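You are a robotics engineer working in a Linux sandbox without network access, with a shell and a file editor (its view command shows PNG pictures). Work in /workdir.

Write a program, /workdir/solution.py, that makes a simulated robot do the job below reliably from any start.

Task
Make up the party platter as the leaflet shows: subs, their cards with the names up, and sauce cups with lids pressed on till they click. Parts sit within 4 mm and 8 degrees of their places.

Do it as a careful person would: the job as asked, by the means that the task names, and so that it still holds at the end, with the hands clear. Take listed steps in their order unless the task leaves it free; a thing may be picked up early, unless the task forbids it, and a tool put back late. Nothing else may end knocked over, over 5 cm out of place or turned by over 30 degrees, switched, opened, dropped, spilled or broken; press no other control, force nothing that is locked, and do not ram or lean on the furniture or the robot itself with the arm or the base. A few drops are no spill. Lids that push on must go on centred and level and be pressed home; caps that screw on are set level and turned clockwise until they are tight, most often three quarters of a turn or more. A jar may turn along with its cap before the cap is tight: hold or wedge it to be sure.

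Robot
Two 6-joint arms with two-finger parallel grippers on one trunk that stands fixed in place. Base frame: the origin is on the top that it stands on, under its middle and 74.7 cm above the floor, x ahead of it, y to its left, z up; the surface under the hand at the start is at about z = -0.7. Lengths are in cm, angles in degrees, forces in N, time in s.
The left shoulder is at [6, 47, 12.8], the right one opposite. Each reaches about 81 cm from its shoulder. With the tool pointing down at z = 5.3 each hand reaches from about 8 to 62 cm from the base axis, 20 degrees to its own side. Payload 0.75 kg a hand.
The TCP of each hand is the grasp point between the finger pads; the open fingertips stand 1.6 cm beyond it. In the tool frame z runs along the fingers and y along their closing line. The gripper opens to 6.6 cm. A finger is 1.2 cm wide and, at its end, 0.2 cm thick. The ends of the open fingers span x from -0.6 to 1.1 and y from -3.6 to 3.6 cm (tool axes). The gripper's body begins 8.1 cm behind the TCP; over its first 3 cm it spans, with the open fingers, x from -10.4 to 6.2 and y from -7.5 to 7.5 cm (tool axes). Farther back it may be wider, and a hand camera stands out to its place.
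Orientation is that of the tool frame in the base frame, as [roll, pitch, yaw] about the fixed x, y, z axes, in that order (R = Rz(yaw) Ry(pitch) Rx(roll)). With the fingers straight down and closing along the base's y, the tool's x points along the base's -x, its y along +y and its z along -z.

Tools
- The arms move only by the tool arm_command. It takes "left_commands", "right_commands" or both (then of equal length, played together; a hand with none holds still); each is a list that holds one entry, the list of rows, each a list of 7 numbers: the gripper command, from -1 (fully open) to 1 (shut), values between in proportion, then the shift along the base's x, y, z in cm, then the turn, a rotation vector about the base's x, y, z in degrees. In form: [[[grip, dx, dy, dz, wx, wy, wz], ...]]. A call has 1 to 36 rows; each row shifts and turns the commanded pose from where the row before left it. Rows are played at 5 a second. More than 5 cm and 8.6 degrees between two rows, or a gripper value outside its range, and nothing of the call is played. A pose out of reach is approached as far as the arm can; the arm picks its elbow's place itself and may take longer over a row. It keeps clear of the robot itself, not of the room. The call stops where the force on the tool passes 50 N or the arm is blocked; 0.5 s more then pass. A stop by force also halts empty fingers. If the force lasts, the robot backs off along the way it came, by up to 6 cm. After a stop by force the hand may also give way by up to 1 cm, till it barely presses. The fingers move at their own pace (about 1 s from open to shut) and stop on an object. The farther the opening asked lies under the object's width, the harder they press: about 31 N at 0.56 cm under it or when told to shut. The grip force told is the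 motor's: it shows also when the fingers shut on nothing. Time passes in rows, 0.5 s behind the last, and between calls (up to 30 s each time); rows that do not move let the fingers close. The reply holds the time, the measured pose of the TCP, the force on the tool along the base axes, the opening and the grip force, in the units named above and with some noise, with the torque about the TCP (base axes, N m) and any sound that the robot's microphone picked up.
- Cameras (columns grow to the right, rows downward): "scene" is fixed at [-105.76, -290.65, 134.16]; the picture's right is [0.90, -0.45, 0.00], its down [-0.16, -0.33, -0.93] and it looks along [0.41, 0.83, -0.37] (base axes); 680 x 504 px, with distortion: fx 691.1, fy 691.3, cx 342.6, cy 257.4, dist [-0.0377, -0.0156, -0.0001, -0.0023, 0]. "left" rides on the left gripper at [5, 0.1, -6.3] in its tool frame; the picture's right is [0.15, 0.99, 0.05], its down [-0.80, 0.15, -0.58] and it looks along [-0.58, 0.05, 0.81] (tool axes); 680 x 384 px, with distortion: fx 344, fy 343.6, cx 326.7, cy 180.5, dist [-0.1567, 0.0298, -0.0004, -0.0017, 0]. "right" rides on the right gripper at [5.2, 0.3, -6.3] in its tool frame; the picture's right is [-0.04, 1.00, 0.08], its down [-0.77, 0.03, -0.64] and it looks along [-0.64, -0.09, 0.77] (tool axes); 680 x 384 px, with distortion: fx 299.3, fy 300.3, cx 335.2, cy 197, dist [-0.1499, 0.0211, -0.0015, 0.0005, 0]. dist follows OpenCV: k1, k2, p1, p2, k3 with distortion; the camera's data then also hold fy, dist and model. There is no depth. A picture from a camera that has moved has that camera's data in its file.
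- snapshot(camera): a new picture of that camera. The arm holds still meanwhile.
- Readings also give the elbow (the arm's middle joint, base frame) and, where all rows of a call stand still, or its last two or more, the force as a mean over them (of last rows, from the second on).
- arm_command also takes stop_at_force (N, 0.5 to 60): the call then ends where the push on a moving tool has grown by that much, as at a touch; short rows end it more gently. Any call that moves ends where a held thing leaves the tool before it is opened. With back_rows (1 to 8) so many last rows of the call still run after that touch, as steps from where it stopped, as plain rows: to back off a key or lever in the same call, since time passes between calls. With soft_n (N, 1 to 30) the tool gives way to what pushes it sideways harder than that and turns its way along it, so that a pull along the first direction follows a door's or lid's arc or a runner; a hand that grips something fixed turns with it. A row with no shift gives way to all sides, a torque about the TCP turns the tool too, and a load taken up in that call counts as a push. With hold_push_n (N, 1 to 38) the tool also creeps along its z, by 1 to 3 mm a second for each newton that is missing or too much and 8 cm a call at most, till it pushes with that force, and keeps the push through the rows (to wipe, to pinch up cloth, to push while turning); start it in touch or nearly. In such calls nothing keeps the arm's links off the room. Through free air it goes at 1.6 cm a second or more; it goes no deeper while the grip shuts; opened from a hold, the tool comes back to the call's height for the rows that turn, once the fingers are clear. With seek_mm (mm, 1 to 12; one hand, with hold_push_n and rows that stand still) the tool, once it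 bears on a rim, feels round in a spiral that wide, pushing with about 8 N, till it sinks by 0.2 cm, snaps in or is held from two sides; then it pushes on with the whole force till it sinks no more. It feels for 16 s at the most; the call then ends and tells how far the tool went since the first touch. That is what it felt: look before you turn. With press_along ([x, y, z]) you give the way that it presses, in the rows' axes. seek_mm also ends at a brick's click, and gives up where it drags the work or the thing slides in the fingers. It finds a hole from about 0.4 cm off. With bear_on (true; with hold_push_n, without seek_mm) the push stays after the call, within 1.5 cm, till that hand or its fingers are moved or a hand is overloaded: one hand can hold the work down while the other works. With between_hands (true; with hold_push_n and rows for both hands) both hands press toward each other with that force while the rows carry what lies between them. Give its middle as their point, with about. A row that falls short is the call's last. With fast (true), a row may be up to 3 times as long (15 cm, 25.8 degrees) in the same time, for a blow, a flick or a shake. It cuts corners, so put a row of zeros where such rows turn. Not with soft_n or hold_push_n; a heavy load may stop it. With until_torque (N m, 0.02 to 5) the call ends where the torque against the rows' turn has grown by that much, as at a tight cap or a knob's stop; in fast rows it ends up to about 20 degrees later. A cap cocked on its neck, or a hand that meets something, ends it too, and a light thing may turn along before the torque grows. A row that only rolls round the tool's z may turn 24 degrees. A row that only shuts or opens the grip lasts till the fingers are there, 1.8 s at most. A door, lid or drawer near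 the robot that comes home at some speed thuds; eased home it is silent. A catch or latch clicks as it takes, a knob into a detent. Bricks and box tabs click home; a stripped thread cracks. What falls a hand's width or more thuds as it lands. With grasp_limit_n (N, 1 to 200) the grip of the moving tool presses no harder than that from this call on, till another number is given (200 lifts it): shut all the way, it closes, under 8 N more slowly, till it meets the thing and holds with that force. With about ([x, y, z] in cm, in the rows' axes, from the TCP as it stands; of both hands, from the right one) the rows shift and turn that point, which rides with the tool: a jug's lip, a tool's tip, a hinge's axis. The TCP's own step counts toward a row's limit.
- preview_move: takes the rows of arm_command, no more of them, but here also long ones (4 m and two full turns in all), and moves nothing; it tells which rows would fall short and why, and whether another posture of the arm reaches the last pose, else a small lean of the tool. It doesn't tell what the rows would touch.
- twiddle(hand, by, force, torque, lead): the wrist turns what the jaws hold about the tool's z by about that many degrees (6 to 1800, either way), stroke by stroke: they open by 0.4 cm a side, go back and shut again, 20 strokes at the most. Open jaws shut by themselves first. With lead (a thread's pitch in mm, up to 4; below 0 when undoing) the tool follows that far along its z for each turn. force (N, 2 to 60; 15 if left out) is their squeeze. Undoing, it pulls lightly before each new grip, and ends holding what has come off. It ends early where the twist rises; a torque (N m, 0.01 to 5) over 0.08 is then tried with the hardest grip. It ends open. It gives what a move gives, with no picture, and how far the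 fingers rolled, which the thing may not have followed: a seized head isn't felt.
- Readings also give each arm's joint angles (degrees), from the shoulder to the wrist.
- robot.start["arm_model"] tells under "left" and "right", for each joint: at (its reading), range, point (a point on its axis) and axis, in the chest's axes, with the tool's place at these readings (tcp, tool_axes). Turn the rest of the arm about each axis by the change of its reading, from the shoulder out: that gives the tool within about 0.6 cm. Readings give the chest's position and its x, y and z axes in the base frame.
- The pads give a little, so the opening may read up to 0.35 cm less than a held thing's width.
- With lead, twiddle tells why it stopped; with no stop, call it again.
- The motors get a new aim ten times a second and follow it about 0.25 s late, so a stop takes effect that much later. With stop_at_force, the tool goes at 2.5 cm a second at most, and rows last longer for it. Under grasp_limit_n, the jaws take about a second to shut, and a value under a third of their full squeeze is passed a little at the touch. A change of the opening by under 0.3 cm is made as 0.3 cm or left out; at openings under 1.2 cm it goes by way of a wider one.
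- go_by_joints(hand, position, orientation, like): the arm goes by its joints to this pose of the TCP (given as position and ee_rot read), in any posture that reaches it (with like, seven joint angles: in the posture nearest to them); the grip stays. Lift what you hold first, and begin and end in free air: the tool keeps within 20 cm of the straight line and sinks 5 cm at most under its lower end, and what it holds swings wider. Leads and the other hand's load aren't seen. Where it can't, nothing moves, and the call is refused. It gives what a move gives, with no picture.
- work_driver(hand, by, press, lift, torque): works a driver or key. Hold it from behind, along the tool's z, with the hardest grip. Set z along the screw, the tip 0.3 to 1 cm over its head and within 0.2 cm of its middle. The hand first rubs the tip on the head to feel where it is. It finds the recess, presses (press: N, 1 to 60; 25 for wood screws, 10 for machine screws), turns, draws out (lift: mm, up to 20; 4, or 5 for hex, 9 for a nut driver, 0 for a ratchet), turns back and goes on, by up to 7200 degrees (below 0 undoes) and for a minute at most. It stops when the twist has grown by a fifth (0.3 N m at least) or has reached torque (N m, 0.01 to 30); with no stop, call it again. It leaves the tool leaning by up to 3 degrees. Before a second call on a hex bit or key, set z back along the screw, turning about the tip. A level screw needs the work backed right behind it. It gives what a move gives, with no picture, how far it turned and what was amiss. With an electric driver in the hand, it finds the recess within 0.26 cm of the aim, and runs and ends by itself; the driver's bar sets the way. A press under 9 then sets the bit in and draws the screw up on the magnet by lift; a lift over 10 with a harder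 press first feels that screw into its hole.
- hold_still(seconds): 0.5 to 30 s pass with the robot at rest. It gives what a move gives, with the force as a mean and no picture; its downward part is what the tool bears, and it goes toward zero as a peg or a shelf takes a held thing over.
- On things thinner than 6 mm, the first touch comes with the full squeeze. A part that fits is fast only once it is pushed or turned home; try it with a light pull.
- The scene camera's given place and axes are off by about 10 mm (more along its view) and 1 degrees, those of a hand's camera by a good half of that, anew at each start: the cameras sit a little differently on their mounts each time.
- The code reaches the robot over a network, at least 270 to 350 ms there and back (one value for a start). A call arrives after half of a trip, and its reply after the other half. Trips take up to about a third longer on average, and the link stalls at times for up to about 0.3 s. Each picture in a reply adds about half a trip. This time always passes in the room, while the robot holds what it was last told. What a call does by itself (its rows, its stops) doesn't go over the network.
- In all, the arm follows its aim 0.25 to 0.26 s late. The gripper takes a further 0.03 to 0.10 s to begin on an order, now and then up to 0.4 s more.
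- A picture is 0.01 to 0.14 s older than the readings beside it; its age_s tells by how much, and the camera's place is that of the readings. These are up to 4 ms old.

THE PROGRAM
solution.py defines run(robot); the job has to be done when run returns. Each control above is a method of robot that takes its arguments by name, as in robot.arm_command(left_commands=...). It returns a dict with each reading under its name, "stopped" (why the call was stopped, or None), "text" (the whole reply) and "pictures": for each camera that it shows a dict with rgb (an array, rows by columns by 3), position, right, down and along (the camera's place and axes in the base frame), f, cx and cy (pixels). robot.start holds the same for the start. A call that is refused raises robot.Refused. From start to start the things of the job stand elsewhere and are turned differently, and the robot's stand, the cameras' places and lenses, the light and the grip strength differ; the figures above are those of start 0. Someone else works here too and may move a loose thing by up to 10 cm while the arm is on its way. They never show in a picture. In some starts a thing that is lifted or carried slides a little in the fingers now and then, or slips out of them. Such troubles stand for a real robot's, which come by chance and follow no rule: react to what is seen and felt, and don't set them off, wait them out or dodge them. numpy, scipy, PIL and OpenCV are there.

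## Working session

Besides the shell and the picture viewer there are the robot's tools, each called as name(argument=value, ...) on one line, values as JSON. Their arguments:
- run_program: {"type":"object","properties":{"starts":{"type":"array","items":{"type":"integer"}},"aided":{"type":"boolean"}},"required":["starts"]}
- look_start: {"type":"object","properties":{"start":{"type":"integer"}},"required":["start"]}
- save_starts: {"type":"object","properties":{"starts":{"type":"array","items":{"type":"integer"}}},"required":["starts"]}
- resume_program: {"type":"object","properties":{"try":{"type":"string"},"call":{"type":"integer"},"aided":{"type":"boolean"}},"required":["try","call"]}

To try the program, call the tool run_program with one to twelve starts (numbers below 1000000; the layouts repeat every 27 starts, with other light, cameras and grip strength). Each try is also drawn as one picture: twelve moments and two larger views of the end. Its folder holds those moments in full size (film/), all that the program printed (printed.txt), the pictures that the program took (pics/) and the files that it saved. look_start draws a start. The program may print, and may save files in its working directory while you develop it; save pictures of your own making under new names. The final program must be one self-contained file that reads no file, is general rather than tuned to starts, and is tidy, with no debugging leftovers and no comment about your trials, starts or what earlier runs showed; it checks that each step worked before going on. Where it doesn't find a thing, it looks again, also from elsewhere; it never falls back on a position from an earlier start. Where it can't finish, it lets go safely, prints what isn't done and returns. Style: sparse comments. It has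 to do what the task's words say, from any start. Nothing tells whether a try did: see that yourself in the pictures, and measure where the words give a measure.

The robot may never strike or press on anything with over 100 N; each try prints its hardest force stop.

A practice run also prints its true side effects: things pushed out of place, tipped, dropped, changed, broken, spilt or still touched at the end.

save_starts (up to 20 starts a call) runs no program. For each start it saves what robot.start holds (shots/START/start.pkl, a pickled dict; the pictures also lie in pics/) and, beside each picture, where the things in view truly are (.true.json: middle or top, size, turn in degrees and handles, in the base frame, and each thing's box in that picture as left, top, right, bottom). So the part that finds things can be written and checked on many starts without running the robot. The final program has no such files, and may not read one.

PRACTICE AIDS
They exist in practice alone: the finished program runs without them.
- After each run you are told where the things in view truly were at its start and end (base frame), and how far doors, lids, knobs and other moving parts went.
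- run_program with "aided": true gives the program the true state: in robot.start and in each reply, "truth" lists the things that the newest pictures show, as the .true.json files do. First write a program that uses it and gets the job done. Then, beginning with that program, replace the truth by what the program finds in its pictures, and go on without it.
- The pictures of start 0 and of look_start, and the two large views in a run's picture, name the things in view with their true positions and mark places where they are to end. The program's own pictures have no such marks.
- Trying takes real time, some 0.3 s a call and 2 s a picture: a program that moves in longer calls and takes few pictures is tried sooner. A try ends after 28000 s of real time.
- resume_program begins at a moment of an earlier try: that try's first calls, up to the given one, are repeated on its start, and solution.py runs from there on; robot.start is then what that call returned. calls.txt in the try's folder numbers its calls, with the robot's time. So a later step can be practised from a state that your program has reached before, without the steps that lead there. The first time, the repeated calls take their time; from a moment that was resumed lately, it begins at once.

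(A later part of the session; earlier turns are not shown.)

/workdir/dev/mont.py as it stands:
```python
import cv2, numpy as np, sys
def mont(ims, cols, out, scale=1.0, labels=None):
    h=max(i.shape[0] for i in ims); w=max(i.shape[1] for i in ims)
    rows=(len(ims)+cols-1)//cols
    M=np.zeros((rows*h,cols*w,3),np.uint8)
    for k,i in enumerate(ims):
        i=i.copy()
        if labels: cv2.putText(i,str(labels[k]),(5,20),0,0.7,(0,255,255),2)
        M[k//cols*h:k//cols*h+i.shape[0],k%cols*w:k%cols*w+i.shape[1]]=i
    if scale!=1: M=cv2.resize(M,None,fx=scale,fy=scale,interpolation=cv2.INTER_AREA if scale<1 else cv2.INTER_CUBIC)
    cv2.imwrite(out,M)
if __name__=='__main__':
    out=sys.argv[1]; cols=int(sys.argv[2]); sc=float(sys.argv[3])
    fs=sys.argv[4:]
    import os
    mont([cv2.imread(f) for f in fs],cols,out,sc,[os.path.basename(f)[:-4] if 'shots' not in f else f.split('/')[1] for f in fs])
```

```bash
cd /workdir && cat src/e_parts.py
```

```text
# ---------------------------------------------------------------- the parts

# Typical chromas: red less green and green less blue, over the brightest of the three.
FLAVOURS = {"ham": (0.6, 0.03), "turkey": (-0.16, -0.3), "veggie": (-0.36, 0.37)}
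SAUCES = {"marinara": (0.52, 0.06), "garlic": (0.04, 0.1), "pesto": (-0.09, 0.44), "honey mustard": (0.17, 0.43)}


def tinted(rgb, flavour):
    """How much of a flavour's colour (red, blue, green) there is; over 158 counts as that colour."""
    r, g, b = np.moveaxis(rgb, -1, 0)
    if flavour == "ham":
        tint, low, high = np.minimum(r - 2 * g + b, 1.2 * (r - b)), 0.02, 0.58
    elif flavour == "turkey":
        tint, low, high = np.minimum(b - r, 3 * (b - g)), -0.2, 0.44
    else:
        tint, low, high = np.minimum(g - r, 2 * (g - b)), -0.15, 0.33
    return np.clip((tint / (np.maximum(np.maximum(r, g), b) + 20) - low) / (high - low), 0, 1) * 255


def leafy(rgb):
    return 160 + 300 * (rgb[..., 1] - rgb[..., 0]) / (rgb[..., 0] + rgb[..., 1] + 20)


def pale(rgb):
    return 16 * np.sqrt(np.minimum(rgb[..., 1], rgb[..., 2]))


def whitest(rgb):
    tone = rgb.min(2)
    return 700 * (tone / np.percentile(tone, 99) - 0.55)


def chroma(rgb):
    return -np.diff(rgb, axis=-1) / (rgb.max(-1, keepdims=True) + 20)


def name_by_colour(colours, palette):
    """Gives each of the chromas a different name from the palette."""
    cost = np.sum((np.array(colours)[:, None] - np.array(list(palette.values()))) ** 2, 2)
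    return [list(palette)[k] for k in linear_sum_assignment(cost)[1]]


def best_views(views, point, count):
    """The views that show the place round a point largest and most nearly whole."""
    ring = Edges.circle(point, 3.0, 8).points
    worth = [v.sees(ring).mean() ** 3 * v.f[0] * (v.T[2, 3] - point[2]) ** 0.5
             / np.linalg.norm(v.T[:3, 3] - point) ** 1.5 if v.T[2, 3] > point[2] else 0 for v in views]
    return [views[k] for k in np.argsort(worth)[::-1][:count] if worth[k] >= 0.15 * max(worth)]


class Solid:
    """A box, to keep the hands off, with its upright edges rounded."""

    def __init__(self, T, half, rounding=0.0):
        self.T, self.half, self.rounding = T, np.array(half, float), rounding

    def corners(self):
        out = Edges.circle((0, 0, 0), 1, 16).points @ rot_z(11.25)
        ring = np.sign(out) * (self.half - self.rounding) + out * self.rounding * 1.02
        return apply(self.T, np.r_[ring + self.half[2] * UP, ring - self.half[2] * UP])

    def distance(self, points):
        q = np.abs(apply(inv(self.T), points)) - self.half
        x, y, z = q[..., 0] + self.rounding, q[..., 1] + self.rounding, q[..., 2]
        side = np.hypot(np.maximum(x, 0), np.maximum(y, 0)) + np.minimum(np.maximum(x, y), 0) - self.rounding
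        return np.hypot(np.maximum(side, 0), np.maximum(z, 0)) + np.minimum(np.maximum(side, z), 0)


def pinch(point, R, depth):
    """The tool's pose that has the point between its pads, that far beyond the TCP."""
    return pose(point, R) @ pose((-TIP[0], 0, -depth))


class Part:
    """Its frame lies in its middle, z up as it is to stand. Sizes are for scale 1."""

    LEEWAY = 0.3
    # Extra cost of each grasp for taking the part, and for seating it.
    LIFTING = SEATING = 0.0

    def __init__(self, T, scale, flavour=None):
        self.T, self.scale, self.flavour = T, scale, flavour
        self.half = np.array(self.HALF) * scale
        self.fit = Fit(T)
        self.seat = None

    def __str__(self):
        return f"{self.flavour or 'sauce'} {type(self).__name__.lower()}"

    @property
    def at(self):
        return self.T[:3, 3]

    @property
    def opening(self):
        return min(2 * self.half[1] + 2.0, OPEN)

    def solid(self):
        return Solid(self.T, self.half)

    def sways(self):
        return [self.T]

    def turn_onto(self, direction):
        """The least turn that lays one of the part's axes along the direction."""
        axes = np.r_[self.T[:3, :3].T, -self.T[:3, :3].T]
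        return turn_between(axes[(axes @ direction).argmax()], direction)

    def model_in_grip(self, axis, width):
        return self.model

    def turns(self):
        return np.array([pose(R=rot_z(yaw)) for yaw in range(0, 360, self.ALIKE)])


class Coloured(Part):
    """A part that is found by its flavour's colour."""

    ALIKE = 180

    @classmethod
    def search(cls, views, scale, table, within, flavour):
        seeds, found = [], []
        for view in views:
            mask = cv2.morphologyEx((view.layer(tinted, flavour) > 158) * view.free, cv2.MORPH_OPEN, np.ones((3, 3)))
            _, _, stats, centres = cv2.connectedComponentsWithStats(mask)
            points = view.on_level(centres, table + 4.5 * scale)
            ranges = np.linalg.norm(points - view.T[:3, 3], axis=1)
            areas = stats[:, 4] * (ranges / view.f[0]) ** 2
            seeds += [(r / min(a, 12), p, view) for p, r, a in zip(points[1:], ranges[1:], areas[1:])
                      if 1.5 < a < 160 and r < 60 and within(p)]
        tried = []
        for _, point, view in sorted(seeds, key=lambda seed: seed[0]):
            ray = unit(point - view.T[:3, 3])
            if any(np.linalg.norm(point - p) < 2 for p in tried) or any(
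                    np.linalg.norm(np.cross(ray, part.at - point)) < 3.4 for part in found if part.fit.share > 0.75):
                continue
            tried.append(point)
            part = cls(pose(point), scale, flavour)
            if part.home_in(best_views(views, point, 5), table) > 0.55 and within(part.at):
                found.append(part)
        return found

    def agreement(self, views, Ts):
        """How well colour is there, and is missing, where the part at each of the poses would have it so."""
        points, normals, coloured = self.patches()
        P, N = placed(Ts, points * self.scale), normals @ np.swapaxes(Ts[:, :3, :3], 1, 2)
        there, count = 0, 1e-3
        for view in views:
            tint, seen = view.probe(view.layer(tinted, self.flavour), P)
            weight = seen * np.clip(N @ unit(view.T[:3, 3] - self.at) - 0.1, 0, 0.5)
            there, count = there + weight * np.clip((tint - 120) / 60, 0, 1), count + weight
        explained = there[:, coloured].sum(1)
        contrast = explained / count[:, coloured].sum(1) - there[:, ~coloured].sum(1) / count[:, ~coloured].sum(1)
        return np.maximum(contrast - 0.3, 0) * explained ** 0.4

    def home_in(self, views, table):
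        steps = np.array(list(itertools.product(np.arange(-3, 3.1, 1.0), repeat=2)))
        closer = np.array([nudge((x, y, 0, 0, 0, 18 * a)) for x, y, a in itertools.product((-0.3, 0, 0.3), repeat=3)])
        guesses = []
        for rests in self.rests():
            Ts = np.array([pose((*(self.at[:2] + step), table + z), R) for z, R in rests for step in steps])
            for _ in range(3):
                scores = self.agreement(views, Ts)
                T = Ts[scores.argmax()]
                Ts = pose(T[:3, 3]) @ closer @ pose(R=T)
            guesses.append((scores.max(), T))
        least = max(0.3, 0.7 * max(score for score, _ in guesses))
        self.choose(views, [fit_edges(views, self.model, T, self.LOOSE, self.REACHES) for score, T in guesses if score > least])
        if self.fit.share > 0.4:
            self.tell_face(views)
        return self.fit.share * (self.fit.hits > 30)

    def choose(self, views, fits):
        if fits:
            scores = self.agreement(views, np.array([fit.T for fit in fits]))
            worth = [fit.hits ** 0.3 * fit.share * score * (1 + 0.1 * max(fit.T[2, 2], 0) ** 8) for fit, score in zip(fits, scores)]
            self.fit = fits[np.argmax(worth)]
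            self.T = self.fit.T

    def tell_face(self, views):
        self.choose(views, [fit_edges(views, self.model, T, (0.5, 0.5, 0.5, 3, 4, 4), (6, 4, 4)) for T in self.faces()])


def loaf(count):
    """Evenly spaced points round a sub's cross-section, and their normals."""
    a = np.linspace(0, 2 * np.pi, 800)
    rim = np.c_[0 * a, np.cos(a), np.sin(a)]
    rim = np.sign(rim) * np.abs(rim) ** (2 / np.where(rim[:, 2:] > 0, 2.8, 3.8)) * [0, 2.7, 2.6]
    length = np.r_[0, np.cumsum(np.linalg.norm(np.diff(rim, axis=0), axis=1))]
    points = np.array([np.interp(np.arange(count) * length[-1] / count, length, r) for r in rim.T]).T
    return points, unit(np.cross(np.roll(points, -1, 0) - np.roll(points, 1, 0), (1, 0, 0)))


class Sub(Coloured):
    HALF, BAND = (4.2, 2.65, 2.55), 1.96
    LOOSE, REACHES = (1, 1, 1, 8, 12, 15), (13, 9, 6, 4)
    SQUEEZE, STANDOFF, BROADSIDE, PLAY = 4.0, 5.0, 3, (0.6, 0.6, 0.6, 8, 5, 5)
    LIFTING, SEATING = np.repeat([0, 1.5], 80), np.repeat([0, np.inf], 80)
    SECTION, NORMALS = loaf(144)
    WRAPPED = (SECTION[:, 2] > 0) | (np.abs(SECTION[:, 1]) > 1.8)

    def solid(self):
        return Solid(self.T @ pose(R=rot_y(90)), self.half[::-1], 1.5 * self.scale)

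    def grasps(self):
        return np.array([pinch((0, 0, 0), rot_x(roll) @ downward(0, pitch), 0.6 if roll % 90 else 1.1)
                         for roll in (0, 90, 22, -22) for pitch in range(-180, 180, 9)])

    def rests(self):
        lying = [[(self.half[2] + z, rot_z(yaw) @ rot_x(roll)) for z in (0, 1.2) for yaw in range(first, first + 90, 18)]
                 for first in (0, 90) for roll in (0, 180)]
        return lying + [[(self.half[0] + z, rot_z(yaw) @ rot_y(90)) for z in (0, 1.2) for yaw in range(0, 360, 45)]]

    def faces(self):
        if abs(self.T[2, 0]) > 0.7:
            return [self.T @ pose(R=rot_x(roll)) for roll in range(0, 360, 30)]
        level = rot_z(bearing(self.T[:3, 0])) @ rot_y(-np.degrees(np.arcsin(self.T[2, 0])))
        return [pose(self.at, level @ rot_x(roll + lean)) for roll in range(0, 360, 90) for lean in (0, 25, -25)]

    def patches(self):
        along = np.repeat([-3.8, -2.6, -1.4, 0, 1.4, 2.6, 3.8], 12)
        return (np.tile(self.SECTION[::12], (7, 1)) + along[:, None] * [1, 0, 0], np.tile(self.NORMALS[::12], (7, 1)),
                (np.abs(along) < self.BAND) & np.tile(self.WRAPPED[::12], 7))

    def model(self, view, eye):
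        eye, x = eye / self.scale, np.array([self.BAND, 0, 0])
        facing = np.sum(unit(eye - self.SECTION) * self.NORMALS, 1)
        every = 4 if eye @ eye > 150 else 2
        seen = np.flatnonzero((facing * self.WRAPPED)[::every] > 0.2) * every
        band = [Edges(self.SECTION[seen] + s * x, np.cross(x, self.NORMALS[seen]), -s * x) for s in (1, -1)]
        for k in np.flatnonzero((facing * np.roll(facing, 1) < 0) & self.WRAPPED):
            band.append(Edges.line(self.SECTION[k] - x, self.SECTION[k] + x, -self.NORMALS[k], 8, 0.1))
        for k in np.flatnonzero((self.WRAPPED != np.roll(self.WRAPPED, 1)) & (facing > 0.3)):
            band.append(Edges.line(self.SECTION[k] - x, self.SECTION[k] + x, self.SECTION[k] * [0, 1, 0], 8, 0.1))
        # Lettuce lies on tomato all round.
        filling = Edges.rectangle((0, 0, 0.12), self.HALF[:2], 3.0)
        filling = filling[(filling.facing(eye) > 0.3) & (np.abs(filling.points[:, 0]) > self.BAND + 0.3)]
        return [(Edges.join(band).scaled(self.scale), view.layer(tinted, self.flavour), 35, "tint"),
                (Edges(filling.points * self.scale, filling.along, UP), view.layer(leafy), 12, "step")]

    def model_in_grip(self, axis, width):
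        squash = pose(R=np.eye(3) - (1 - width / (2 * self.half[1])) * np.outer(axis, axis))
        return lambda view, eye: [(edges.placed(squash), *rest) for edges, *rest in self.model(view, eye)]


def upright_frame(half_width, low, high, y, density=4):
    return Edges.rectangle((0, (low + high) / 2, -y), (half_width, (high - low) / 2), density).placed(pose(R=rot_x(90)))


class Card(Coloured):
    HALF, LABEL, LEEWAY = (3.13, 0.125, 3.95), (2.79, 1.06, 3.6), 0.7
    LOOSE, REACHES = (1, 1, 0.5, 3, 3, 15), (8, 6, 4)
    SQUEEZE, STANDOFF, BROADSIDE, PLAY = 200, 3.4, 6, (0.5, 0.5, 0.3, 2, 2, 5)
    # Two hands fit on a card only where they lean well apart.
    LEANS = np.arange(-45, 46, 9)
    GIVING, TAKING = np.where(abs(LEANS) > 40, 0, np.inf), np.where(abs(LEANS) > 30, 0, np.inf)

    def grasps(self):
        return np.array([pinch((-lean / 27 * self.scale, 0, self.half[2] - 1.3), downward(0, lean), 0.8)
                         for lean in self.LEANS])

    def rests(self):
        return [[(self.half[2] + 0.45, rot_z(yaw)) for yaw in range(first, first + 60, 12)] for first in (0, 60, 120)] \
            + [[(self.half[1], rot_z(yaw) @ rot_x(90)) for yaw in range(0, 360, 24)]]

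    def faces(self):
        return [self.T, self.T @ pose(R=rot_y(180))]

    def sways(self):
        return [backed(backed(self.T, self.half[2]) @ pose(R=rot_x(lean)), -self.half[2]) for lean in (0, 4, -4)]

    def share_of_rack(self):
        return Solid(self.T @ pose((0.4 - self.half[2]) * UP), np.array([4.3, 2.2, 0.85]) * self.scale)

    def patches(self):
        points = np.array(list(itertools.product((-4, -2.2, 0, 2.2, 4), (-0.125, 0.125), (-0.6, 0.5, 1.7, 3.0, 3.8))))
        coloured = (np.abs(points[:, 0]) < 3) & ((points[:, 2] < self.LABEL[1]) | (points[:, 2] > self.LABEL[2]))
        return points, np.sign(points) * [0, 1, 0], coloured

    def model_in_grip(self, axis, width):
        return lambda view, eye: self.model(view, eye, -4)

    def model(self, view, eye, lowest=-2.7):
        eye = eye / self.scale
        front, density = np.sign(eye[1]) * self.HALF[1], 4 if eye @ eye > 250 else 10
        rim = upright_frame(self.HALF[0], -self.HALF[2], self.HALF[2], 0, density)
        rim, label = rim[rim.points[:, 2] > lowest], upright_frame(*self.LABEL, front, density)
        near = rim.facing(eye) > 0
        rim = Edges(rim.points + np.where(near, -front, front)[:, None] * [0, 1, 0], rim.along, -rim.bright)
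        if abs(unit(eye)[1]) < 0.15:
            # Seen edge on: both sides of the near edges, and the far end of the top.
            label, end = label[label.facing(eye) > 0], -np.sign(eye[0])
            label.points[:, 1] *= 1.1
            parts = [Edges(rim.points, rim.along, (0, front, 0))[near], Edges(label.points, label.along, (0, -front, 0)),
                     Edges([(end * self.HALF[0], 0, self.HALF[2])] * 4, (0, 1, 0), (-end, 0, 0))]
        else:
            parts = [rim, label]
        return [(Edges.join(parts).scaled(self.scale), view.layer(tinted, self.flavour), 25, "tint")]


class Round(Part):
    """A part that is found by its white rim, given by radius, height and width."""

    ALIKE, SQUEEZE, BROADSIDE, PLAY = 15, 4.5, 0, (0.6, 0.6, 0.2, 0.5, 0.5, 0.01)

    def solid(self):
        return Solid(self.T, self.half, self.half[0])

    def white_inside(self):
        return False

    def model(self, view, eye):
        radius, height, width = np.array(self.RIM) * self.scale
        outer, middle, inner = (Edges.circle((0, 0, height), radius + k * width / 2, 48, -1 if k > 0 else 1) for k in (1, 0, -1))
        apart = middle.facing(eye) < (-0.25 if self.white_inside() else 1)
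        if width * view.f[0] * eye[2] / (eye @ eye) > 5.5:
            return [(Edges.join([outer, inner[apart]]), view.layer(pale), 5 + view.grain, "step")]
        return [(middle[apart], view.layer(pale), 3 + view.grain, "line"), (outer[~apart], view.layer(pale), 8, "step")]

    @classmethod
    def search(cls, views, scale, table, within, flavour=None):
        pitch, level = 0.2, table + (cls.HALF[2] + cls.RIM[1]) * scale
        around = level_grid((-3.6, 3.7), (-3.6, 3.7), 0, pitch)
        off = (np.linalg.norm(around, axis=2) - cls.RIM[0] * scale) / 0.22
        ring, disc = -off * np.exp(-off ** 2 / 2), -np.exp(-(off - 0.5) ** 2 / 2)
        kernels = [unit(around) * (profile / np.abs(profile).sum())[..., None] for profile in (ring, disc)[:1 + (cls is Cup)]]
        seeds = []
        for view in views:
            x, y, _ = view.T[:3, 3] + 15 * view.T[:3, 2]
            grid = level_grid((x - 30, x + 30), (y - 30, y + 30), level, pitch)
            tone = cv2.GaussianBlur(sample(view.layer(pale), view.project(grid)), (0, 0), 0.7)
            slope = np.array(np.gradient(tone)) * view.sees(grid)
            slope /= np.hypot(*slope) + 2.5
            score = np.max([sum(cv2.filter2D(slope[k], -1, kernel[..., k]) for k in (0, 1)) for kernel in kernels], 0)
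            peaks = (score > 0.15) & (score == cv2.dilate(score, np.ones((15, 15))))
            seeds += [seed for seed in zip(score[peaks], grid[peaks]) if within(seed[1])]
        tried, found = [], []
        for _, point in sorted(seeds, key=lambda seed: -seed[0]):
            claimed = any(np.linalg.norm(point - part.at) < 5 for part in found if part.fit.share > 0.9)
            if len(tried) < 100 and not claimed and all(np.linalg.norm(point - p) > 0.6 for p in tried):
                tried.append(point)
                part = cls(pose(point - cls.RIM[1] * scale * UP), scale, flavour)
                near = best_views(views, point, 5)
                part.colour = part.inside(near)
                part.fit = fit_edges(near, part.model, part.T, (0.6, 0.6, 0.04, 0.6, 0.6, 0.01), (6, 4, 4))
                part.T = part.fit.T
                if part.fit.share > 0.55 and part.fit.hits > 30 and abs(part.at[2] - table - part.half[2]) < 0.9:
                    part.colour = part.inside(near)
                    found.append(part)
        return found

    def inside(self, views):
        points = apply(self.T, Edges.circle((0, 0, self.half[2] - 0.6), 1.3 * self.scale, 16).points)
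        return np.median(np.vstack([chroma(sample(v.rgb, v.project(points)))[v.sees(points)] for v in views]), 0)


class Cup(Round):
    HALF, RIM = (2.68, 2.68, 1.8), (2.61, 1.8, 0.22)
    STANDOFF = 3.0

    def grasps(self):
        return np.array([pinch((0, 0, self.half[2] - 0.15), downward(0, pitch), 0) for pitch in range(-45, 46, 9)])

    def white_inside(self):
        return np.linalg.norm(self.colour - SAUCES["garlic"]) < 0.2


class Lid(Round):
    HALF, RIM = (3.0, 3.0, 0.5), (2.825, 0.28, 0.33)
    STANDOFF = 2.0

    def grasps(self):
        return np.array([pinch((0, 0, 0.22 - self.half[2] + abs(pitch) / 130), downward(0, pitch), TIP[2])
                         for pitch in range(-36, 37, 9)])

    def model(self, view, eye):
        if eye @ eye > 130:
            return super().model(view, eye)
        hole = Edges.circle((0, 0, self.RIM[1]), 2.73, 40)
        hole.points[hole.facing(eye / self.scale) < 0, 2] = -self.HALF[2]
        edges = Edges.join([hole, Edges.circle((0, 0, self.RIM[1]), self.HALF[0], 64, -1)])
        return [(edges.scaled(self.scale), view.layer(pale), 3 + view.grain, "step")]


def distinct(parts):
    """Of finds that claim the same place, keeps the best."""
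    kept = []
    for part in sorted(parts, key=lambda p: -p.fit.share * min(p.fit.hits, 90) ** 0.3):
        if all(other.solid().distance(part.at) > 1.2 and part.solid().distance(other.at) > 1.2 for other in kept):
            kept.append(part)
    return kept


class Leaflet:
    """Its frame lies in the middle of its lower edge, with y up the sheet."""

    WIDTH, HEIGHT = 42.0, 29.7

    def __init__(self, views, platter):
        self.scale, self.T = 0.97, None
        (_, y, _), foot = platter.T[:3, 3], platter.table + 0.8
        Ts = np.array([pose((x, y + dy, foot), rot_z(yaw - 90) @ rot_x(59))
                       for x in np.arange(44, 68, 1.2) for dy in range(-20, 21, 2) for yaw in range(-16, 17, 4)])
        views = [v for dy in (12, -12) for v in best_views(views, np.array([58, y + dy, foot + 6]), 3)]
        rough, options = Ts[self.contrast(views, self.outline()[::3], Ts, 1.0, 2.0).argmax()], []
        for self.scale in np.arange(0.88, 1.12, 0.025):
            fit = fit_edges(views, self.model, rough, (2, 1, 1.5, 3, 3, 2), (24, 16, 10, 6))
            options.append((fit.merit * self.margin_share(views, fit.T) ** 4, self.scale, fit.T))
        _, self.scale, self.T = max(options, key=lambda option: option[0])

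    @staticmethod
    def contrast(views, edges, Ts, white, dark):
        """For each pose, how much whiter it is on the edges' bright side than on their dark side."""
        pairs, score = [placed(Ts, edges.points + d * edges.bright) for d in (white, -dark)], 0
        for view in views:
            (bright, a), (other, b) = (view.probe(view.layer(whitest), P) for P in pairs)
            score = score + np.sum((bright - other) * a * b, 1)
        return score

    def margin_share(self, views, T):
        """How much of the sheet's margin is no darker than what lies beyond it."""
        edges, tests = self.outline().placed(T), []
        for view in views:
            (inner, a), (outer, b) = (view.probe(view.layer(pale), edges.points + d * edges.bright) for d in (0.25, -0.5))
            tests += list((inner > outer)[a & b])
        return np.sum(tests) / (len(tests) + 1)

    def outline(self):
        edges = Edges.rectangle((0, self.HEIGHT / 2, 0), (self.WIDTH / 2, self.HEIGHT / 2), 2).scaled(self.scale)
        return Edges(edges.points, edges.along, -edges.bright)

    def model(self, view, eye):
        return [(self.outline(), view.layer(pale), 8, "step")]

    def solid(self):
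        half = np.array([self.WIDTH + 2, self.HEIGHT + 2, 8]) * self.scale / 2
        return Solid(self.T @ pose((0, half[1] - 1, -half[2])), half)

    def hides(self, points):
        local = apply(inv(self.T), points)
        return (np.abs(local[..., 0]) < self.WIDTH * self.scale / 2) & (local[..., 2] < 1)

    def plan_at(self):
        return self.T @ pose(np.array([13.4, 4.4, 0]) * self.scale)

    def read_plan(self, views):
        """The flavours of the columns and the sauces of the wells, from the picture from above."""
        size = 0.272 * self.scale
        frame = Platter.RIM[::12].scaled(size)
        Ts = self.plan_at() @ np.array([pose(p) for p in level_grid((-5, 5.1), (-2.5, 2.6), 0, 0.5).reshape(-1, 3)])
        for view in best_views(views, self.plan_at()[:3, 3], 4):
            T = Ts[self.contrast([view], frame, Ts, 0.5, 0.5).argmax()]
            fit = fit_edges([view], lambda v, eye: [(frame, v.grey, 25, "step")], T, (1, 1, 1, 2, 2, 2), (10, 6, 4))
            if fit.hits > 0.8 * len(frame):
                spots = np.array(sum(Platter.POCKETS, []) + Platter.WELLS)[:, None] + Edges.circle((0, 0, 0), 1, 8).points
                colours = np.median(chroma(sample(view.rgb, view.project(apply(fit.T, spots * size)))), 1)
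                return name_by_colour(colours[:6].reshape(3, 2, 2).mean(1), FLAVOURS), name_by_colour(colours[6:], SAUCES)


def find_board(views, platter, leaflet):
    """The white cutting board beside the platter, with a margin."""
    grid = level_grid((5, 65), (-65, 65), platter.table + 1.2, 0.6)
    tones, seen = map(np.array, zip(*(view.probe(view.layer(whitest), grid) for view in views)))
    white = np.sum(seen * np.clip((tones - 170) / 60, -1, 1), 0) / np.maximum(seen.sum(0), 1)
    beside = np.linalg.norm(grid - platter.T[:3, 3], axis=2) < 52
    return Solid(find_oblong(grid, np.where(beside & ~leaflet.hides(grid), white, -1), (11.7, 13.2)), (13.5, 15, 3))
```

```bash
cd /workdir && cat src/b_vision.py src/d_platter.py
```

```text
# ---------------------------------------------------------------- pictures and edges

def as_bytes(image):
    return np.clip(image + 0.5, 0, 255).astype(np.uint8)


class View:
    """One picture with its lens. T is the camera's pose; free is how far each pixel sees, in thirds of a cm."""

    def __init__(self, picture):
        self.rgb = np.ascontiguousarray(picture["rgb"])
        self.T = pose(picture["position"], Rotation.from_matrix(
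            np.c_[picture["right"], picture["down"], picture["along"]]).as_matrix())
        self.f = np.array([picture["f"], picture.get("fy", picture["f"])])
        self.centre = np.array([picture["cx"], picture["cy"]])
        self.dist = np.array(picture.get("dist", np.zeros(5)), float)
        self.size = np.array(self.rgb.shape[1::-1])
        self.free = np.full(self.rgb.shape[:2], 255, np.uint8)
        grey = self.rgb.astype(np.float32).mean(2)
        self.grey = as_bytes(grey)
        self.grain = 1.5 * np.median(np.abs(grey - cv2.blur(grey, (3, 3)))[::3, ::3]) + 0.2
        self.layers = {}

    def layer(self, make, *args):
        key = (make.__name__, args)
        if key not in self.layers:
            self.layers[key] = as_bytes(make(self.rgb.astype(np.float32), *args))
        return self.layers[key]

    def lens(self, P):
        """Pixels of points in the camera's axes."""
        z = np.maximum(P[..., 2], 0.05)
        x, y = P[..., 0] / z, P[..., 1] / z
        k1, k2, p1, p2, k3 = self.dist.tolist()
        r2 = np.minimum(x * x + y * y, 5.0)
        g = 1 + r2 * (k1 + r2 * (k2 + r2 * k3))
        return np.stack([x * g + 2 * p1 * x * y + p2 * (r2 + 2 * x * x),
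                         y * g + p1 * (r2 + 2 * y * y) + 2 * p2 * x * y], -1) * self.f + self.centre

    def project(self, points):
        return self.lens(apply(inv(self.T), points))

    def rays(self, pixels):
        K = np.array([[self.f[0], 0, self.centre[0]], [0, self.f[1], self.centre[1]], [0, 0, 1]])
        flat = cv2.undistortPointsIter(np.asarray(pixels, float).reshape(-1, 1, 2), K, self.dist, None, None,
                                       (cv2.TERM_CRITERIA_COUNT, 30, 0))[:, 0]
        return unit(np.c_[flat, np.ones(len(flat))]) @ self.T[:3, :3].T

    def on_level(self, pixels, z):
        d = self.rays(pixels)
        return self.T[:3, 3] + d * ((z - self.T[2, 3]) / np.minimum(d[:, 2], -0.02))[:, None]

    def clear(self, P, px=None, margin=3):
        """Which points, in the camera's axes, are in the picture and not hidden."""
        px = self.lens(P) if px is None else px
        ok = P[..., 2] > 0.46 * np.hypot(P[..., 0], P[..., 1])
        for k in (0, 1):
            ok &= (px[..., k] > margin) & (px[..., k] < self.size[k] - 1 - margin)
        at = (px * ok[..., None] + 0.5).astype(int)
        return ok & (self.free[at[..., 1], at[..., 0]] > np.minimum(3 * P[..., 2], 254))

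    def sees(self, points):
        return self.clear(apply(inv(self.T), points))

    def hide(self, P, grow, depth=np.mean):
        """Notes that a convex body, given by corners in the camera's axes, hides what is behind it."""
        P = P[P[:, 2] > 0.2]
        if len(P) < 3:
            return
        hull = P[cv2.convexHull((P[:, :2] / P[:, 2:]).astype(np.float32), returnPoints=False)[:, 0]]
        t = np.linspace(0, 1, 10, endpoint=False)[None, :, None]
        rim = (hull[:, None] * (1 - t) + np.roll(hull, -1, 0)[:, None] * t).reshape(-1, 3)
        px = np.round(np.clip(self.lens(rim), -5000, 5000)).astype(np.int32)
        shadow, depth = np.full_like(self.free, 255), int(min(3 * depth(P[:, 2]), 255))
        cv2.fillPoly(shadow, [px], depth)
        cv2.polylines(shadow, [px], True, depth, 2 * grow)
        self.free = np.minimum(self.free, shadow)

    def without(self, hulls):
        """The same view with what these convex bodies hide left out."""
        view = copy.copy(self)
        for corners in hulls:
            view.hide(apply(inv(self.T), corners), 4, np.min)
        return view

    def probe(self, image, points):
        """The image's values at the points, and which of the points are in sight."""
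        P = apply(inv(self.T), points).astype(np.float32)
        px = self.lens(P)
        return sample(image, px), self.clear(P, px)


def sample(image, px):
    px = np.asarray(px, np.float32)
    flat = px.reshape(len(px), -1, 2)
    out = cv2.remap(image, flat[..., 0], flat[..., 1], cv2.INTER_LINEAR, borderMode=cv2.BORDER_REPLICATE)
    return out.reshape(px.shape[:-1] + image.shape[2:]).astype(np.float32)


class Edges:
    """Points on a model's edges with the edges' direction and a direction towards their brighter side."""

    def __init__(self, points, along, bright):
        self.points = np.asarray(points, float)
        self.along = np.broadcast_to(along, self.points.shape).astype(float)
        self.bright = np.broadcast_to(bright, self.points.shape).astype(float)

    def __len__(self):
        return len(self.points)

    def __getitem__(self, keep):
        return Edges(self.points[keep], self.along[keep], self.bright[keep])

    def scaled(self, factor):
        return Edges(self.points * factor, self.along, self.bright)

    def facing(self, eye):
        return np.sum(unit(eye - self.points) * self.bright, 1)

    def placed(self, T):
        return Edges(apply(T, self.points), self.along @ T[:3, :3].T, self.bright @ T[:3, :3].T)

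    @staticmethod
    def join(parts):
        return Edges(*(np.vstack([getattr(p, name) for p in parts]) for name in ("points", "along", "bright")))

    @staticmethod
    def line(a, b, bright, count, inset=0.06):
        a, b = np.array(a, float), np.array(b, float)
        return Edges(a + np.linspace(inset, 1 - inset, count)[:, None] * (b - a), unit(b - a), bright)

    @staticmethod
    def circle(centre, radius, count, sign=1):
        a = np.linspace(0, 2 * np.pi, count, endpoint=False)
        out = np.c_[np.cos(a), np.sin(a), 0 * a]
        return Edges(np.array(centre) + radius * out, np.cross(UP, out), sign * out)

    @staticmethod
    def rectangle(centre, half, density):
        (x, y, z), (a, b) = centre, half
        return Edges.join(
            [Edges.line((x - a, y + s * b, z), (x + a, y + s * b, z), (0, s, 0), int(density * a) + 1) for s in (1, -1)]
            + [Edges.line((x + s * a, y - b, z), (x + s * a, y + b, z), (s, 0, 0), int(density * b) + 1,
                          0.06 if b > 1 else 0.5) for s in (1, -1)])

    def pixels(self, view):
        """Pixels and unit normals, towards the brighter side, of edges in the camera's axes."""
        px, ahead, aside = view.lens(self.points + 0.02 * np.array([0 * self.along, self.along, self.bright]))
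        n = unit(ahead - px)[:, ::-1] * [-1, 1]
        return px, n * np.where(np.sum(n * (aside - px), 1) < 0, -1, 1)[:, None]


def edge_response(image, px, n, reach, ridge=False):
    """Strength of a step (or of a bright line) at each half pixel along the normals."""
    steps = np.arange(-2 * reach - 12, 2 * reach + 13) / 2
    t = np.c_[-n[:, 1], n[:, 0]]
    grid = px[:, None, None] + steps[None, :, None, None] * n[:, None, None] \
        + np.array([-2.0, -1.0, 0.0, 1.0, 2.0])[None, None, :, None] * t[:, None, None]
    profile = sample(image, grid).mean(2)
    if ridge:
        smooth = ndimage.gaussian_filter1d(profile, 1.6, axis=1)
        sides = [smooth - np.roll(ndimage.minimum_filter1d(smooth, 9, axis=1), k, 1) for k in (7, -7)]
        response = np.minimum(-12 * ndimage.gaussian_filter1d(profile, 2.6, axis=1, order=2), np.minimum(*sides))
    else:
        response = 6 * ndimage.gaussian_filter1d(profile, 1.6, axis=1, order=1)
    return steps[11:-11], response[:, 11:-11]


def find_edges(image, px, n, reach, least, ridge=False):
    """Offsets along the normals of the likeliest edges, and their weights (0 where there is none)."""
    steps, g = edge_response(image, px, n, reach, ridge)
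    mid = g[:, 1:-1]
    peak = (mid >= g[:, :-2]) & (mid > g[:, 2:]) & (mid > least)
    score = np.where(peak, np.sqrt(np.abs(mid)) * np.exp(-0.8 * (steps[1:-1] / reach) ** 2), 0)
    k = score.argmax(1) + 1
    rows = np.arange(len(px))
    a, b, c = g[rows, k - 1], g[rows, k], g[rows, k + 1]
    offset = steps[k] + 0.25 * (a - c) / np.minimum(a - 2 * b + c, -1e-6)
    found = score.max(1) > 0
    return np.where(found, offset, 0), np.where(found, np.minimum(1, b / (4 * least)), 0)


def steepest(rgb, px, n):
    """Offsets to where the colour changes fastest; blur carries a tint beyond its true edge."""
    steps = np.arange(-18, 19) / 2
    grid = px[:, None, None] + steps[None, :, None, None] * n[:, None, None] \
        + np.array([-1.5, 0.0, 1.5])[None, None, :, None] * (n[:, ::-1] * [-1, 1])[:, None, None]
    slope = ndimage.gaussian_filter1d(sample(rgb, grid).mean(2), 2.2, axis=1, order=1)
    g = np.sum(slope[:, 10:-10] * slope[:, 15:-15].sum(1, keepdims=True), 2)
    weight = np.maximum(g - 0.6 * g.max(1, keepdims=True), 1e-9)
    return weight @ steps[10:-10] / weight.sum(1)


class Fit:
    """A model's pose, with what speaks for it."""

    def __init__(self, T):
        self.T = T
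        self.tried = self.hits = self.least_share = 0
        self.information = np.zeros((6, 6))

    @property
    def share(self):
        return self.hits / max(self.tried, 1)

    @property
    def merit(self):
        return self.hits * self.share


def slopes(view, T, points, normals):
    """How far model points move along their normals in the picture for each nudge of the model's pose."""
    P = apply(T, points)
    px = view.lens(P + 1e-3 * np.r_[np.zeros((1, 3)), T[:3, :3].T][:, None])
    g = np.sum((px[1:] - px[0]) * normals, 2).T / 1e-3
    return px[0], np.c_[g, np.radians(np.cross(points, g))]


def match_edges(view, model, T, reach):
    """Rows of model point, matching pixel, normal and weight, and the number of points tried."""
    found, tried = [np.zeros((0, 8))], 0
    for edges, image, least, kind in model(view, inv(T)[:3, 3]):
        edges = edges[view.clear(apply(T, edges.points))]
        if len(edges):
            px, n = edges.placed(T).pixels(view)
            offset, weight = find_edges(image, px, n, reach, least, kind == "line")
            if kind == "tint" and reach <= 6:
                offset += steepest(view.rgb, px + offset[:, None] * n, n)
            found.append(np.c_[edges.points, px + offset[:, None] * n, n, weight][weight > 0])
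            tried += len(edges)
    return np.vstack(found), tried


def fit_edges(views, model, T, spread, reaches, start=None):
    """Pulls a model onto the pictures. model(view, eye) lists (edges, image, least strength, kind)."""
    fit = Fit(T if start is None else start)
    prior = np.linalg.inv(spread) if np.ndim(spread) == 2 else np.diag(1 / np.square(spread))
    for reach in reaches:
        matches = [match_edges(view, model, inv(view.T) @ fit.T, reach) for view in views]
        fit.tried, fit.hits = sum(tried for _, tried in matches), 0
        if sum(len(found) for found, _ in matches) < 6:
            break
        every = np.vstack([found for found, _ in matches])
        for width in (0.6, 0.35, 0.2, 0.15):
            px, J = map(np.vstack, zip(*(slopes(view, inv(view.T) @ fit.T, found[:, :3], found[:, 5:7])
                                         for view, (found, _) in zip(views, matches))))
            miss = np.sum((every[:, 3:5] - px) * every[:, 5:7], 1)
            scale = max(width * reach, 0.6)
            w = every[:, 7] / (1 + (miss / scale) ** 2) ** 2 / scale ** 2
            fit.information = J.T @ (J * w[:, None])
            gone = inv(T) @ fit.T
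            pull = prior @ np.r_[gone[:3, 3], turn_of(gone)]
            fit.T = fit.T @ nudge(np.linalg.solve(fit.information + prior, J.T @ (w * miss) - pull))
        fit.hits = int(np.sum(np.abs(miss) < max(1.2, 0.3 * reach)))
        near = np.split(np.abs(miss) < 2.5, np.cumsum([len(found) for found, _ in matches]))
        fit.least_share = min((hit.sum() + 3) / (tried + 4) for hit, (_, tried) in zip(near, matches))
    return fit


# ---------------------------------------------------------------- platter and calibration

class Platter:
    """Its frame lies in the middle of its top, with y towards the card slots. Sizes are for scale 1."""

    HALF, HEIGHT, DEPTH = (16.0, 12.63), 1.78, 1.265
    POCKETS = [[(x, y, 0) for y in (6.093, -1.265)] for x in (-10.32, 0, 10.32)]
    SLOTS = [(x, 11.167, 0) for x in (-10.32, 0, 10.32)]
    WELLS = [(7.79 * k, -8.948, 0) for k in (-1.5, -0.5, 0.5, 1.5)]
    RIM = Edges.rectangle((0, 0, 0), HALF, 10)
    FOOT = Edges.rectangle((0, 0, -HEIGHT), HALF, 10)
    HOLLOWS = Edges.join([Edges.rectangle(c, (4.584, 3.005), 10) for c in sum(POCKETS, [])]
                         + [Edges.circle(c, 2.577, 96) for c in WELLS])
    SLITS = Edges.join([Edges.rectangle(c, (3.25, 0.172), 7) for c in SLOTS])

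    def __init__(self, T, scale):
        self.T, self.scale, self.loads = T, scale, []

    @property
    def table(self):
        return self.T[2, 3] - self.HEIGHT * self.scale

    def solid(self):
        half = np.array([*self.HALF, self.HEIGHT / 2]) * self.scale
        return Solid(self.T @ pose(-half[2] * UP), half)

    def thinned(self, edges, eye):
        """The edges at this scale, with fewer points the farther they are and none behind what it bears."""
        edges = edges.scaled(self.scale)
        every = np.clip(np.linalg.norm(edges.points - eye, axis=1) // 7, 1, 4)
        edges = edges[np.arange(len(edges)) % every == 0]
        rays = edges.points + (eye - edges.points) * np.array([0.1, 1.2, 2.4, 3.4, 5, 6.4])[:, None, None] / max(eye[2], 7)
        return edges[np.all([load.distance(rays).min(0) > 0.2 for load in self.loads], 0)] if self.loads else edges

    def outline(self, view, eye):
        rim, foot = self.thinned(self.RIM, eye), self.thinned(self.FOOT, eye)
        return [(Edges.join([rim[rim.facing(eye) < 0], foot[foot.facing(eye) > 0]]), view.layer(not_black), 12, "step")]

    def model(self, view, eye):
        rim, hollows, slits = (self.thinned(e, eye) for e in (self.RIM, self.HOLLOWS, self.SLITS))
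        return [(Edges.join([rim[rim.facing(eye) < 0], hollows[hollows.facing(eye) < -0.12], slits]),
                 view.grey, 1 + 1.5 * view.grain, "step")]

    def with_foot(self, view, eye):
        foot = self.thinned(self.FOOT, eye)
        return self.model(view, eye) + [(foot[foot.facing(eye) > 0], view.grey, 6, "step")]

    def lock(self, view, T, spread=(2, 2, 1.5, 3, 3, 5), tries=8):
        """Fits the platter in a view from a rough guess of its pose."""
        best = fit_edges([view], self.model, T, spread, (14, 9, 6, 4, 3))
        random = np.random.default_rng(0)
        for k in range(tries):
            if best.share > 0.9:
                break
            start = T @ nudge(random.normal(size=6) * spread * min(0.1 * k, 0.5))
            start = fit_edges([view], self.outline, T, spread, (35, 22, 14, 8), start).T
            best = max(best, fit_edges([view], self.model, T, spread, (12, 8, 5, 3, 3), start), key=lambda f: f.merit)
        return best

    def search(self, view):
        rough, best = black_oblong([view], self.scale, self.T[2, 3]), Fit(self.T)
        for extra in (0, 180, 90, 270):
            fit = self.lock(view, rough @ pose(R=rot_z(extra)), (3, 3, 3, 4, 4, 8), 4)
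            best = max(best, fit, key=lambda f: f.share * (f.hits > 120))
            if best.share > 0.93:
                break
        return best


def not_black(rgb):
    return np.minimum(2 * rgb.max(2) - rgb.min(2), 170)


def level_grid(x, y, z, pitch):
    X, Y = np.meshgrid(np.arange(*x, pitch), np.arange(*y, pitch), indexing="ij")
    return np.stack([X, Y, np.full_like(X, z)], -1)


def find_oblong(grid, likeness, half):
    """The pose, either way round, of the oblong that best covers where likeness is above zero."""
    pitch = grid[1, 0, 0] - grid[0, 0, 0]
    span = (-39 * pitch, 39.5 * pitch)
    around, guesses = level_grid(span, span, 0, pitch), []
    for yaw in range(0, 180, 6):
        beyond = (np.abs(around @ rot_z(yaw))[..., :2] - half).max(2)
        score = cv2.filter2D(likeness.astype(np.float32), -1, np.where(beyond < 0, 1.0, -1.5 * (beyond < 3)),
                             borderType=cv2.BORDER_CONSTANT)
        guesses.append((score.max(), pose(grid[np.unravel_index(score.argmax(), score.shape)], rot_z(yaw))))
    return max(guesses, key=lambda guess: guess[0])[1]


def black_oblong(views, scale, top):
    grid = level_grid((5, 70), (-55, 55), top, 0.6)
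    tones, seen = map(np.array, zip(*(view.probe(view.layer(not_black), grid) for view in views)))
    black = np.sum(seen * np.clip((135 - tones) / 25, -1, 1), 0) / np.maximum(seen.sum(0), 1)
    return find_oblong(grid, black, np.multiply(Platter.HALF, scale))


def measure_mount(arm, views):
    """Fits of the fingers in the given views; they tie the camera to the fingertips."""
    shifts = np.array(list(itertools.product(np.arange(-1.6, 1.61, 0.16), repeat=3)))
    score = 0
    for view in views:
        edges = finger_edges(view.width)[::3].placed(inv(arm.given_mount))
        n = edges.pixels(view)[1]
        px = view.lens(edges.points + shifts[:, None])
        image = view.layer(not_black)
        score = score + sum(sample(image, px + d * n) - sample(image, px - d * n) for d in (3, 7)).sum(1)
    start = pose(shifts[score.argmax()]) @ inv(arm.given_mount)
    fits = []
    for view in views:
        view.free = np.full_like(view.free, 255)
        fit = fit_edges([view], lambda v, eye: [(finger_edges(v.width), v.grey, 8, "step")],
                        view.T @ start, (0.3, 0.3, 0.3, 1, 1, 1), (10, 6, 4, 3))
        fit.T = inv(view.T) @ fit.T
        if fit.share > 0.6:
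            fits.append(fit)
    return fits


def twists(frame, points, axes):
    """Nudges of a frame for a degree about each of the axes through the points."""
    return np.c_[np.radians(np.cross(axes, frame[:3, 3] - points)) @ frame[:3, :3], axes @ frame[:3, :3]].T


def slides(frame, axes):
    return np.c_[axes @ frame[:3, :3], 0 * axes].T


def calibrate(arms, platter, sights, fingers):
    """Solves for both arms' errors and the platter's pose and scale. Returns each sight's misfit."""
    n = len(Arm.SPREAD)
    spread = np.r_[Arm.SPREAD, Arm.SPREAD, 1e3, 1e3, 0.6, 1e3, 0.06]
    for _ in range(5):
        now = np.r_[arms[0].errors, arms[1].errors, 0, 0, platter.T[2, 3] - 1.2, 0, platter.scale - 0.96]
        H, g, misfits = np.diag(spread ** -2), -now * spread ** -2, []

        def add(fit, seen, expected, J, factor=1.0):
            gone = inv(seen) @ expected
            miss = np.r_[gone[:3, 3], turn_of(gone)]
            W = np.linalg.inv(np.linalg.inv(fit.information * factor + 1e-6 * np.eye(6))
                              + np.diag([0.02] * 3 + [0.04] * 3) ** 2)
            misfit = miss @ W @ miss
            W /= 1 + misfit / 25
            H[:] += J.T @ W @ J
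            g[:] -= J.T @ W @ miss
            return misfit

        for k, arm in enumerate(arms):
            for fit in fingers[arm.name]:
                J, axes = np.zeros((6, len(g))), arm.mount[:3, :3].T
                J[:, k * n + 11:k * n + n] = -np.c_[slides(pose(), axes), twists(pose(), arm.mount[:3, 3], axes)]
                add(fit, fit.T, inv(arm.mount), J, 0.05)
        for view, fit, scale in sights:
            k = HANDS.index(view.hand)
            arm, P = arms[k], platter.T
            tool, points, axes = arm.kin.chain(view.q + arm.errors[:6])
            camera = arm.base @ tool @ arm.mount
            J = np.zeros((6, len(g)))
            J[:, k * n:k * n + n] = -np.c_[
                twists(P, apply(arm.base, points), axes @ arm.base[:3, :3].T), slides(P, np.eye(3)),
                twists(P, arm.kin.shoulder, np.eye(3)[:2]), slides(P, camera[:3, :3].T),
                twists(P, camera[:3, 3], camera[:3, :3].T)]
            J[:, -5:-1] = np.eye(6)[:, [0, 1, 2, 5]]
            J[:3, -1] = inv(fit.T)[:3, 3] / scale
            misfits.append(add(fit, pose(fit.T[:3, 3] * platter.scale / scale, fit.T), inv(camera) @ P, J, 0.1))
        step = np.linalg.solve(H, g)
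        for k, arm in enumerate(arms):
            arm.set_errors(arm.errors + step[k * n:k * n + n])
        platter.T = platter.T @ nudge([*step[-5:-2], 0, 0, step[-2]])
        platter.scale += step[-1]
    return misfits
```

```bash
cd /workdir && ls runs | tail -15; cat dev/sum.sh; cat dev/o.sh; cat dev/common.py; cat dev/tr.py; df -h /workdir | tail -1
```

```text
028_start5
028_start6
029_start4
030_start1
030_start11
030_start16
030_start18
030_start19
030_start2
030_start22
030_start3
030_start4
030_start6
030_start8
030_start91
#!/bin/bash
cd /workdir/runs
for d in $(ls -d $1* | sort -V); do echo "## $d $(grep -c OFF $d/out.txt) off; $(grep -E '^scale|^DONE' $d/out.txt | tr '\n' ' ')"; awk '/^[0-9]+ /{n=$1} /^Trying/{sub(/Trying again: (the )?/,""); print n, $0; next} /find_|look_round|!!|FINAL|Error|Stopping|clicked, but/{print}' $d/out.txt | cut -c1-${2:-150} | uniq -f1 | head -${3:-8} | tr '\n' ';'; echo; done
#!/bin/bash
# o.sh RUN from to [grep -v pattern]
awk -v a=$2 -v b=$3 '/^[0-9]+ /{n=$1} n+0>=a && n+0<=b' /workdir/runs/$1/out.txt | grep -vE "${4:-zzzz}" | sed -E 's/ +/ /g; s/\[ /[/g; s/ \]/]/g; s/([ [-])0\./\1./g' | cut -c1-150
import sys, pickle, glob, json, os
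sys.path.insert(0,'/workdir/dev')
from mont import mont
for _f in sorted(glob.glob('/workdir/src/[a-w]_*.py')):
    exec(compile(open(_f).read(),_f,'exec'))
np.set_printoptions(precision=2,suppress=True,linewidth=200)
def load(run):
    L=pickle.load(open(f'/workdir/runs/{run}/log.pkl','rb'))
    return L
def bgr(rgb): return np.ascontiguousarray(rgb[...,::-1])
def Tcam(c): return pose(c['position'],Rotation.from_matrix(np.c_[c['right'],c['down'],c['along']]).as_matrix())
def Tread(r,h): return pose(r[h+'_position'],Rotation.from_euler('xyz',r[h+'_ee_rot'],degrees=True).as_matrix())
def proj(c,T,P):
    Q=apply(inv(T),P); x=Q[...,0]/Q[...,2]; y=Q[...,1]/Q[...,2]
    k1,k2,p1,p2,k3=c['dist']; r2=x*x+y*y; g=1+k1*r2+k2*r2*r2
    return np.stack([(x*g+2*p1*x*y+p2*(r2+2*x*x))*c['f']+c['cx'],(y*g+p1*(r2+2*y*y)+2*p2*x*y)*c['fy']+c['cy']],-1)
class _R: pass
def world(run):
    L=load(run); r=_R(); r.start=L['start']
    arms=[Arm(r,h) for h in HANDS]
    for a,e in zip(arms,L['errors']): a.set_errors(e)
    views=[]
    for d in L['views']:
        v=View.__new__(View); v.__dict__.update(d); v.layers={}; v.grey=as_bytes(v.rgb.astype(np.float32).mean(2)); v.free=np.ones(v.grey.shape,np.uint8)
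        arms[HANDS.index(v.hand)].locate(v); views.append(v)
    return L,arms,views,Platter(*L['platter'])
def runs(p): return sorted((os.path.basename(d) for d in glob.glob(f'/workdir/runs/{p}_start*')),key=lambda s:int(s.split('start')[1]))
def truths(L,pl):
    tp=[t for t in L['truth'] if 'platter' in t['name']][0]
    off=pl.T[:3,3]-tp['centre']-np.array([0,0,pl.HEIGHT*pl.scale/2])
    return [dict(t,c=np.array(t['centre'])+off) for t in L['truth']]
def draw(im,v,model,T,col=(0,255,255),k=1):
    for e,*_ in model(v,apply(inv(T),v.T[:3,3])):
        P=apply(T,e.points)
        for p in v.project(P)[v.sees(P)]: cv2.circle(im,tuple(np.round(((p+.5)*k-.5)*8).astype(int)),10,col,-1,cv2.LINE_AA,3)
class Unpk(pickle.Unpickler):
    def persistent_load(s, n): return None if n == 'spy' else globals()[n]
def picture_of(run, n, cache={}):
    if run not in cache:
        cache[run]={}
        for h in HANDS:
            shots=[int(l.split()[0]) for l in open(f'/workdir/runs/{run}/log.txt') if l.split()[1]=='snapshot' and h in l]
            files=sorted(glob.glob(f'/workdir/runs/{run}/pics/*_{h}.png'),key=lambda f:int(os.path.basename(f).split('_')[0]))
            cache[run].update(zip(shots,files[-len(shots):]))
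    return np.ascontiguousarray(cv2.imread(cache[run][n])[...,::-1])
def records(run):
    f=open(f'/workdir/runs/{run}/rec.pkl','rb'); seen={}
    while True:
        try: r=Unpk(f).load()
        except EOFError: return
        if r['name']=='platter_in': seen.setdefault(r['n'],r['fit'].T)
        r['P']=seen.get(r['n']); r['run']=run
        yield r
def views_of(r):
    out=[]
    for d in r['views']:
        v=View.__new__(View); v.__dict__.update(d); v.rgb=picture_of(r['run'],v.n); v.layers={}; v.grey=as_bytes(v.rgb.astype(np.float32).mean(2)); v.free=cv2.imdecode(d['free'],0); out.append(v)
    return out
def checkpoint(run,n):
    return Unpk(open(f'/workdir/runs/{run}/ck/{n}.pkl','rb')).load()
from common import *
run,name=sys.argv[1:3]; last={}
for r in records(run):
    if len(sys.argv)>3 and not int(sys.argv[3])<=r['n']<=int(sys.argv[4]): continue
    for t in r['truth']:
        if name in t['name']:
            k=(t['name'],*np.round(t['centre'],1),round(t['yaw']),t['tilt'])
            if k not in last: last[k]=[r['n'],r['n']]
            last[k][1]=r['n']
for k,v in last.items(): print(*v,*k)
/dev/vda        252G  6.9G   75G   9% /
```

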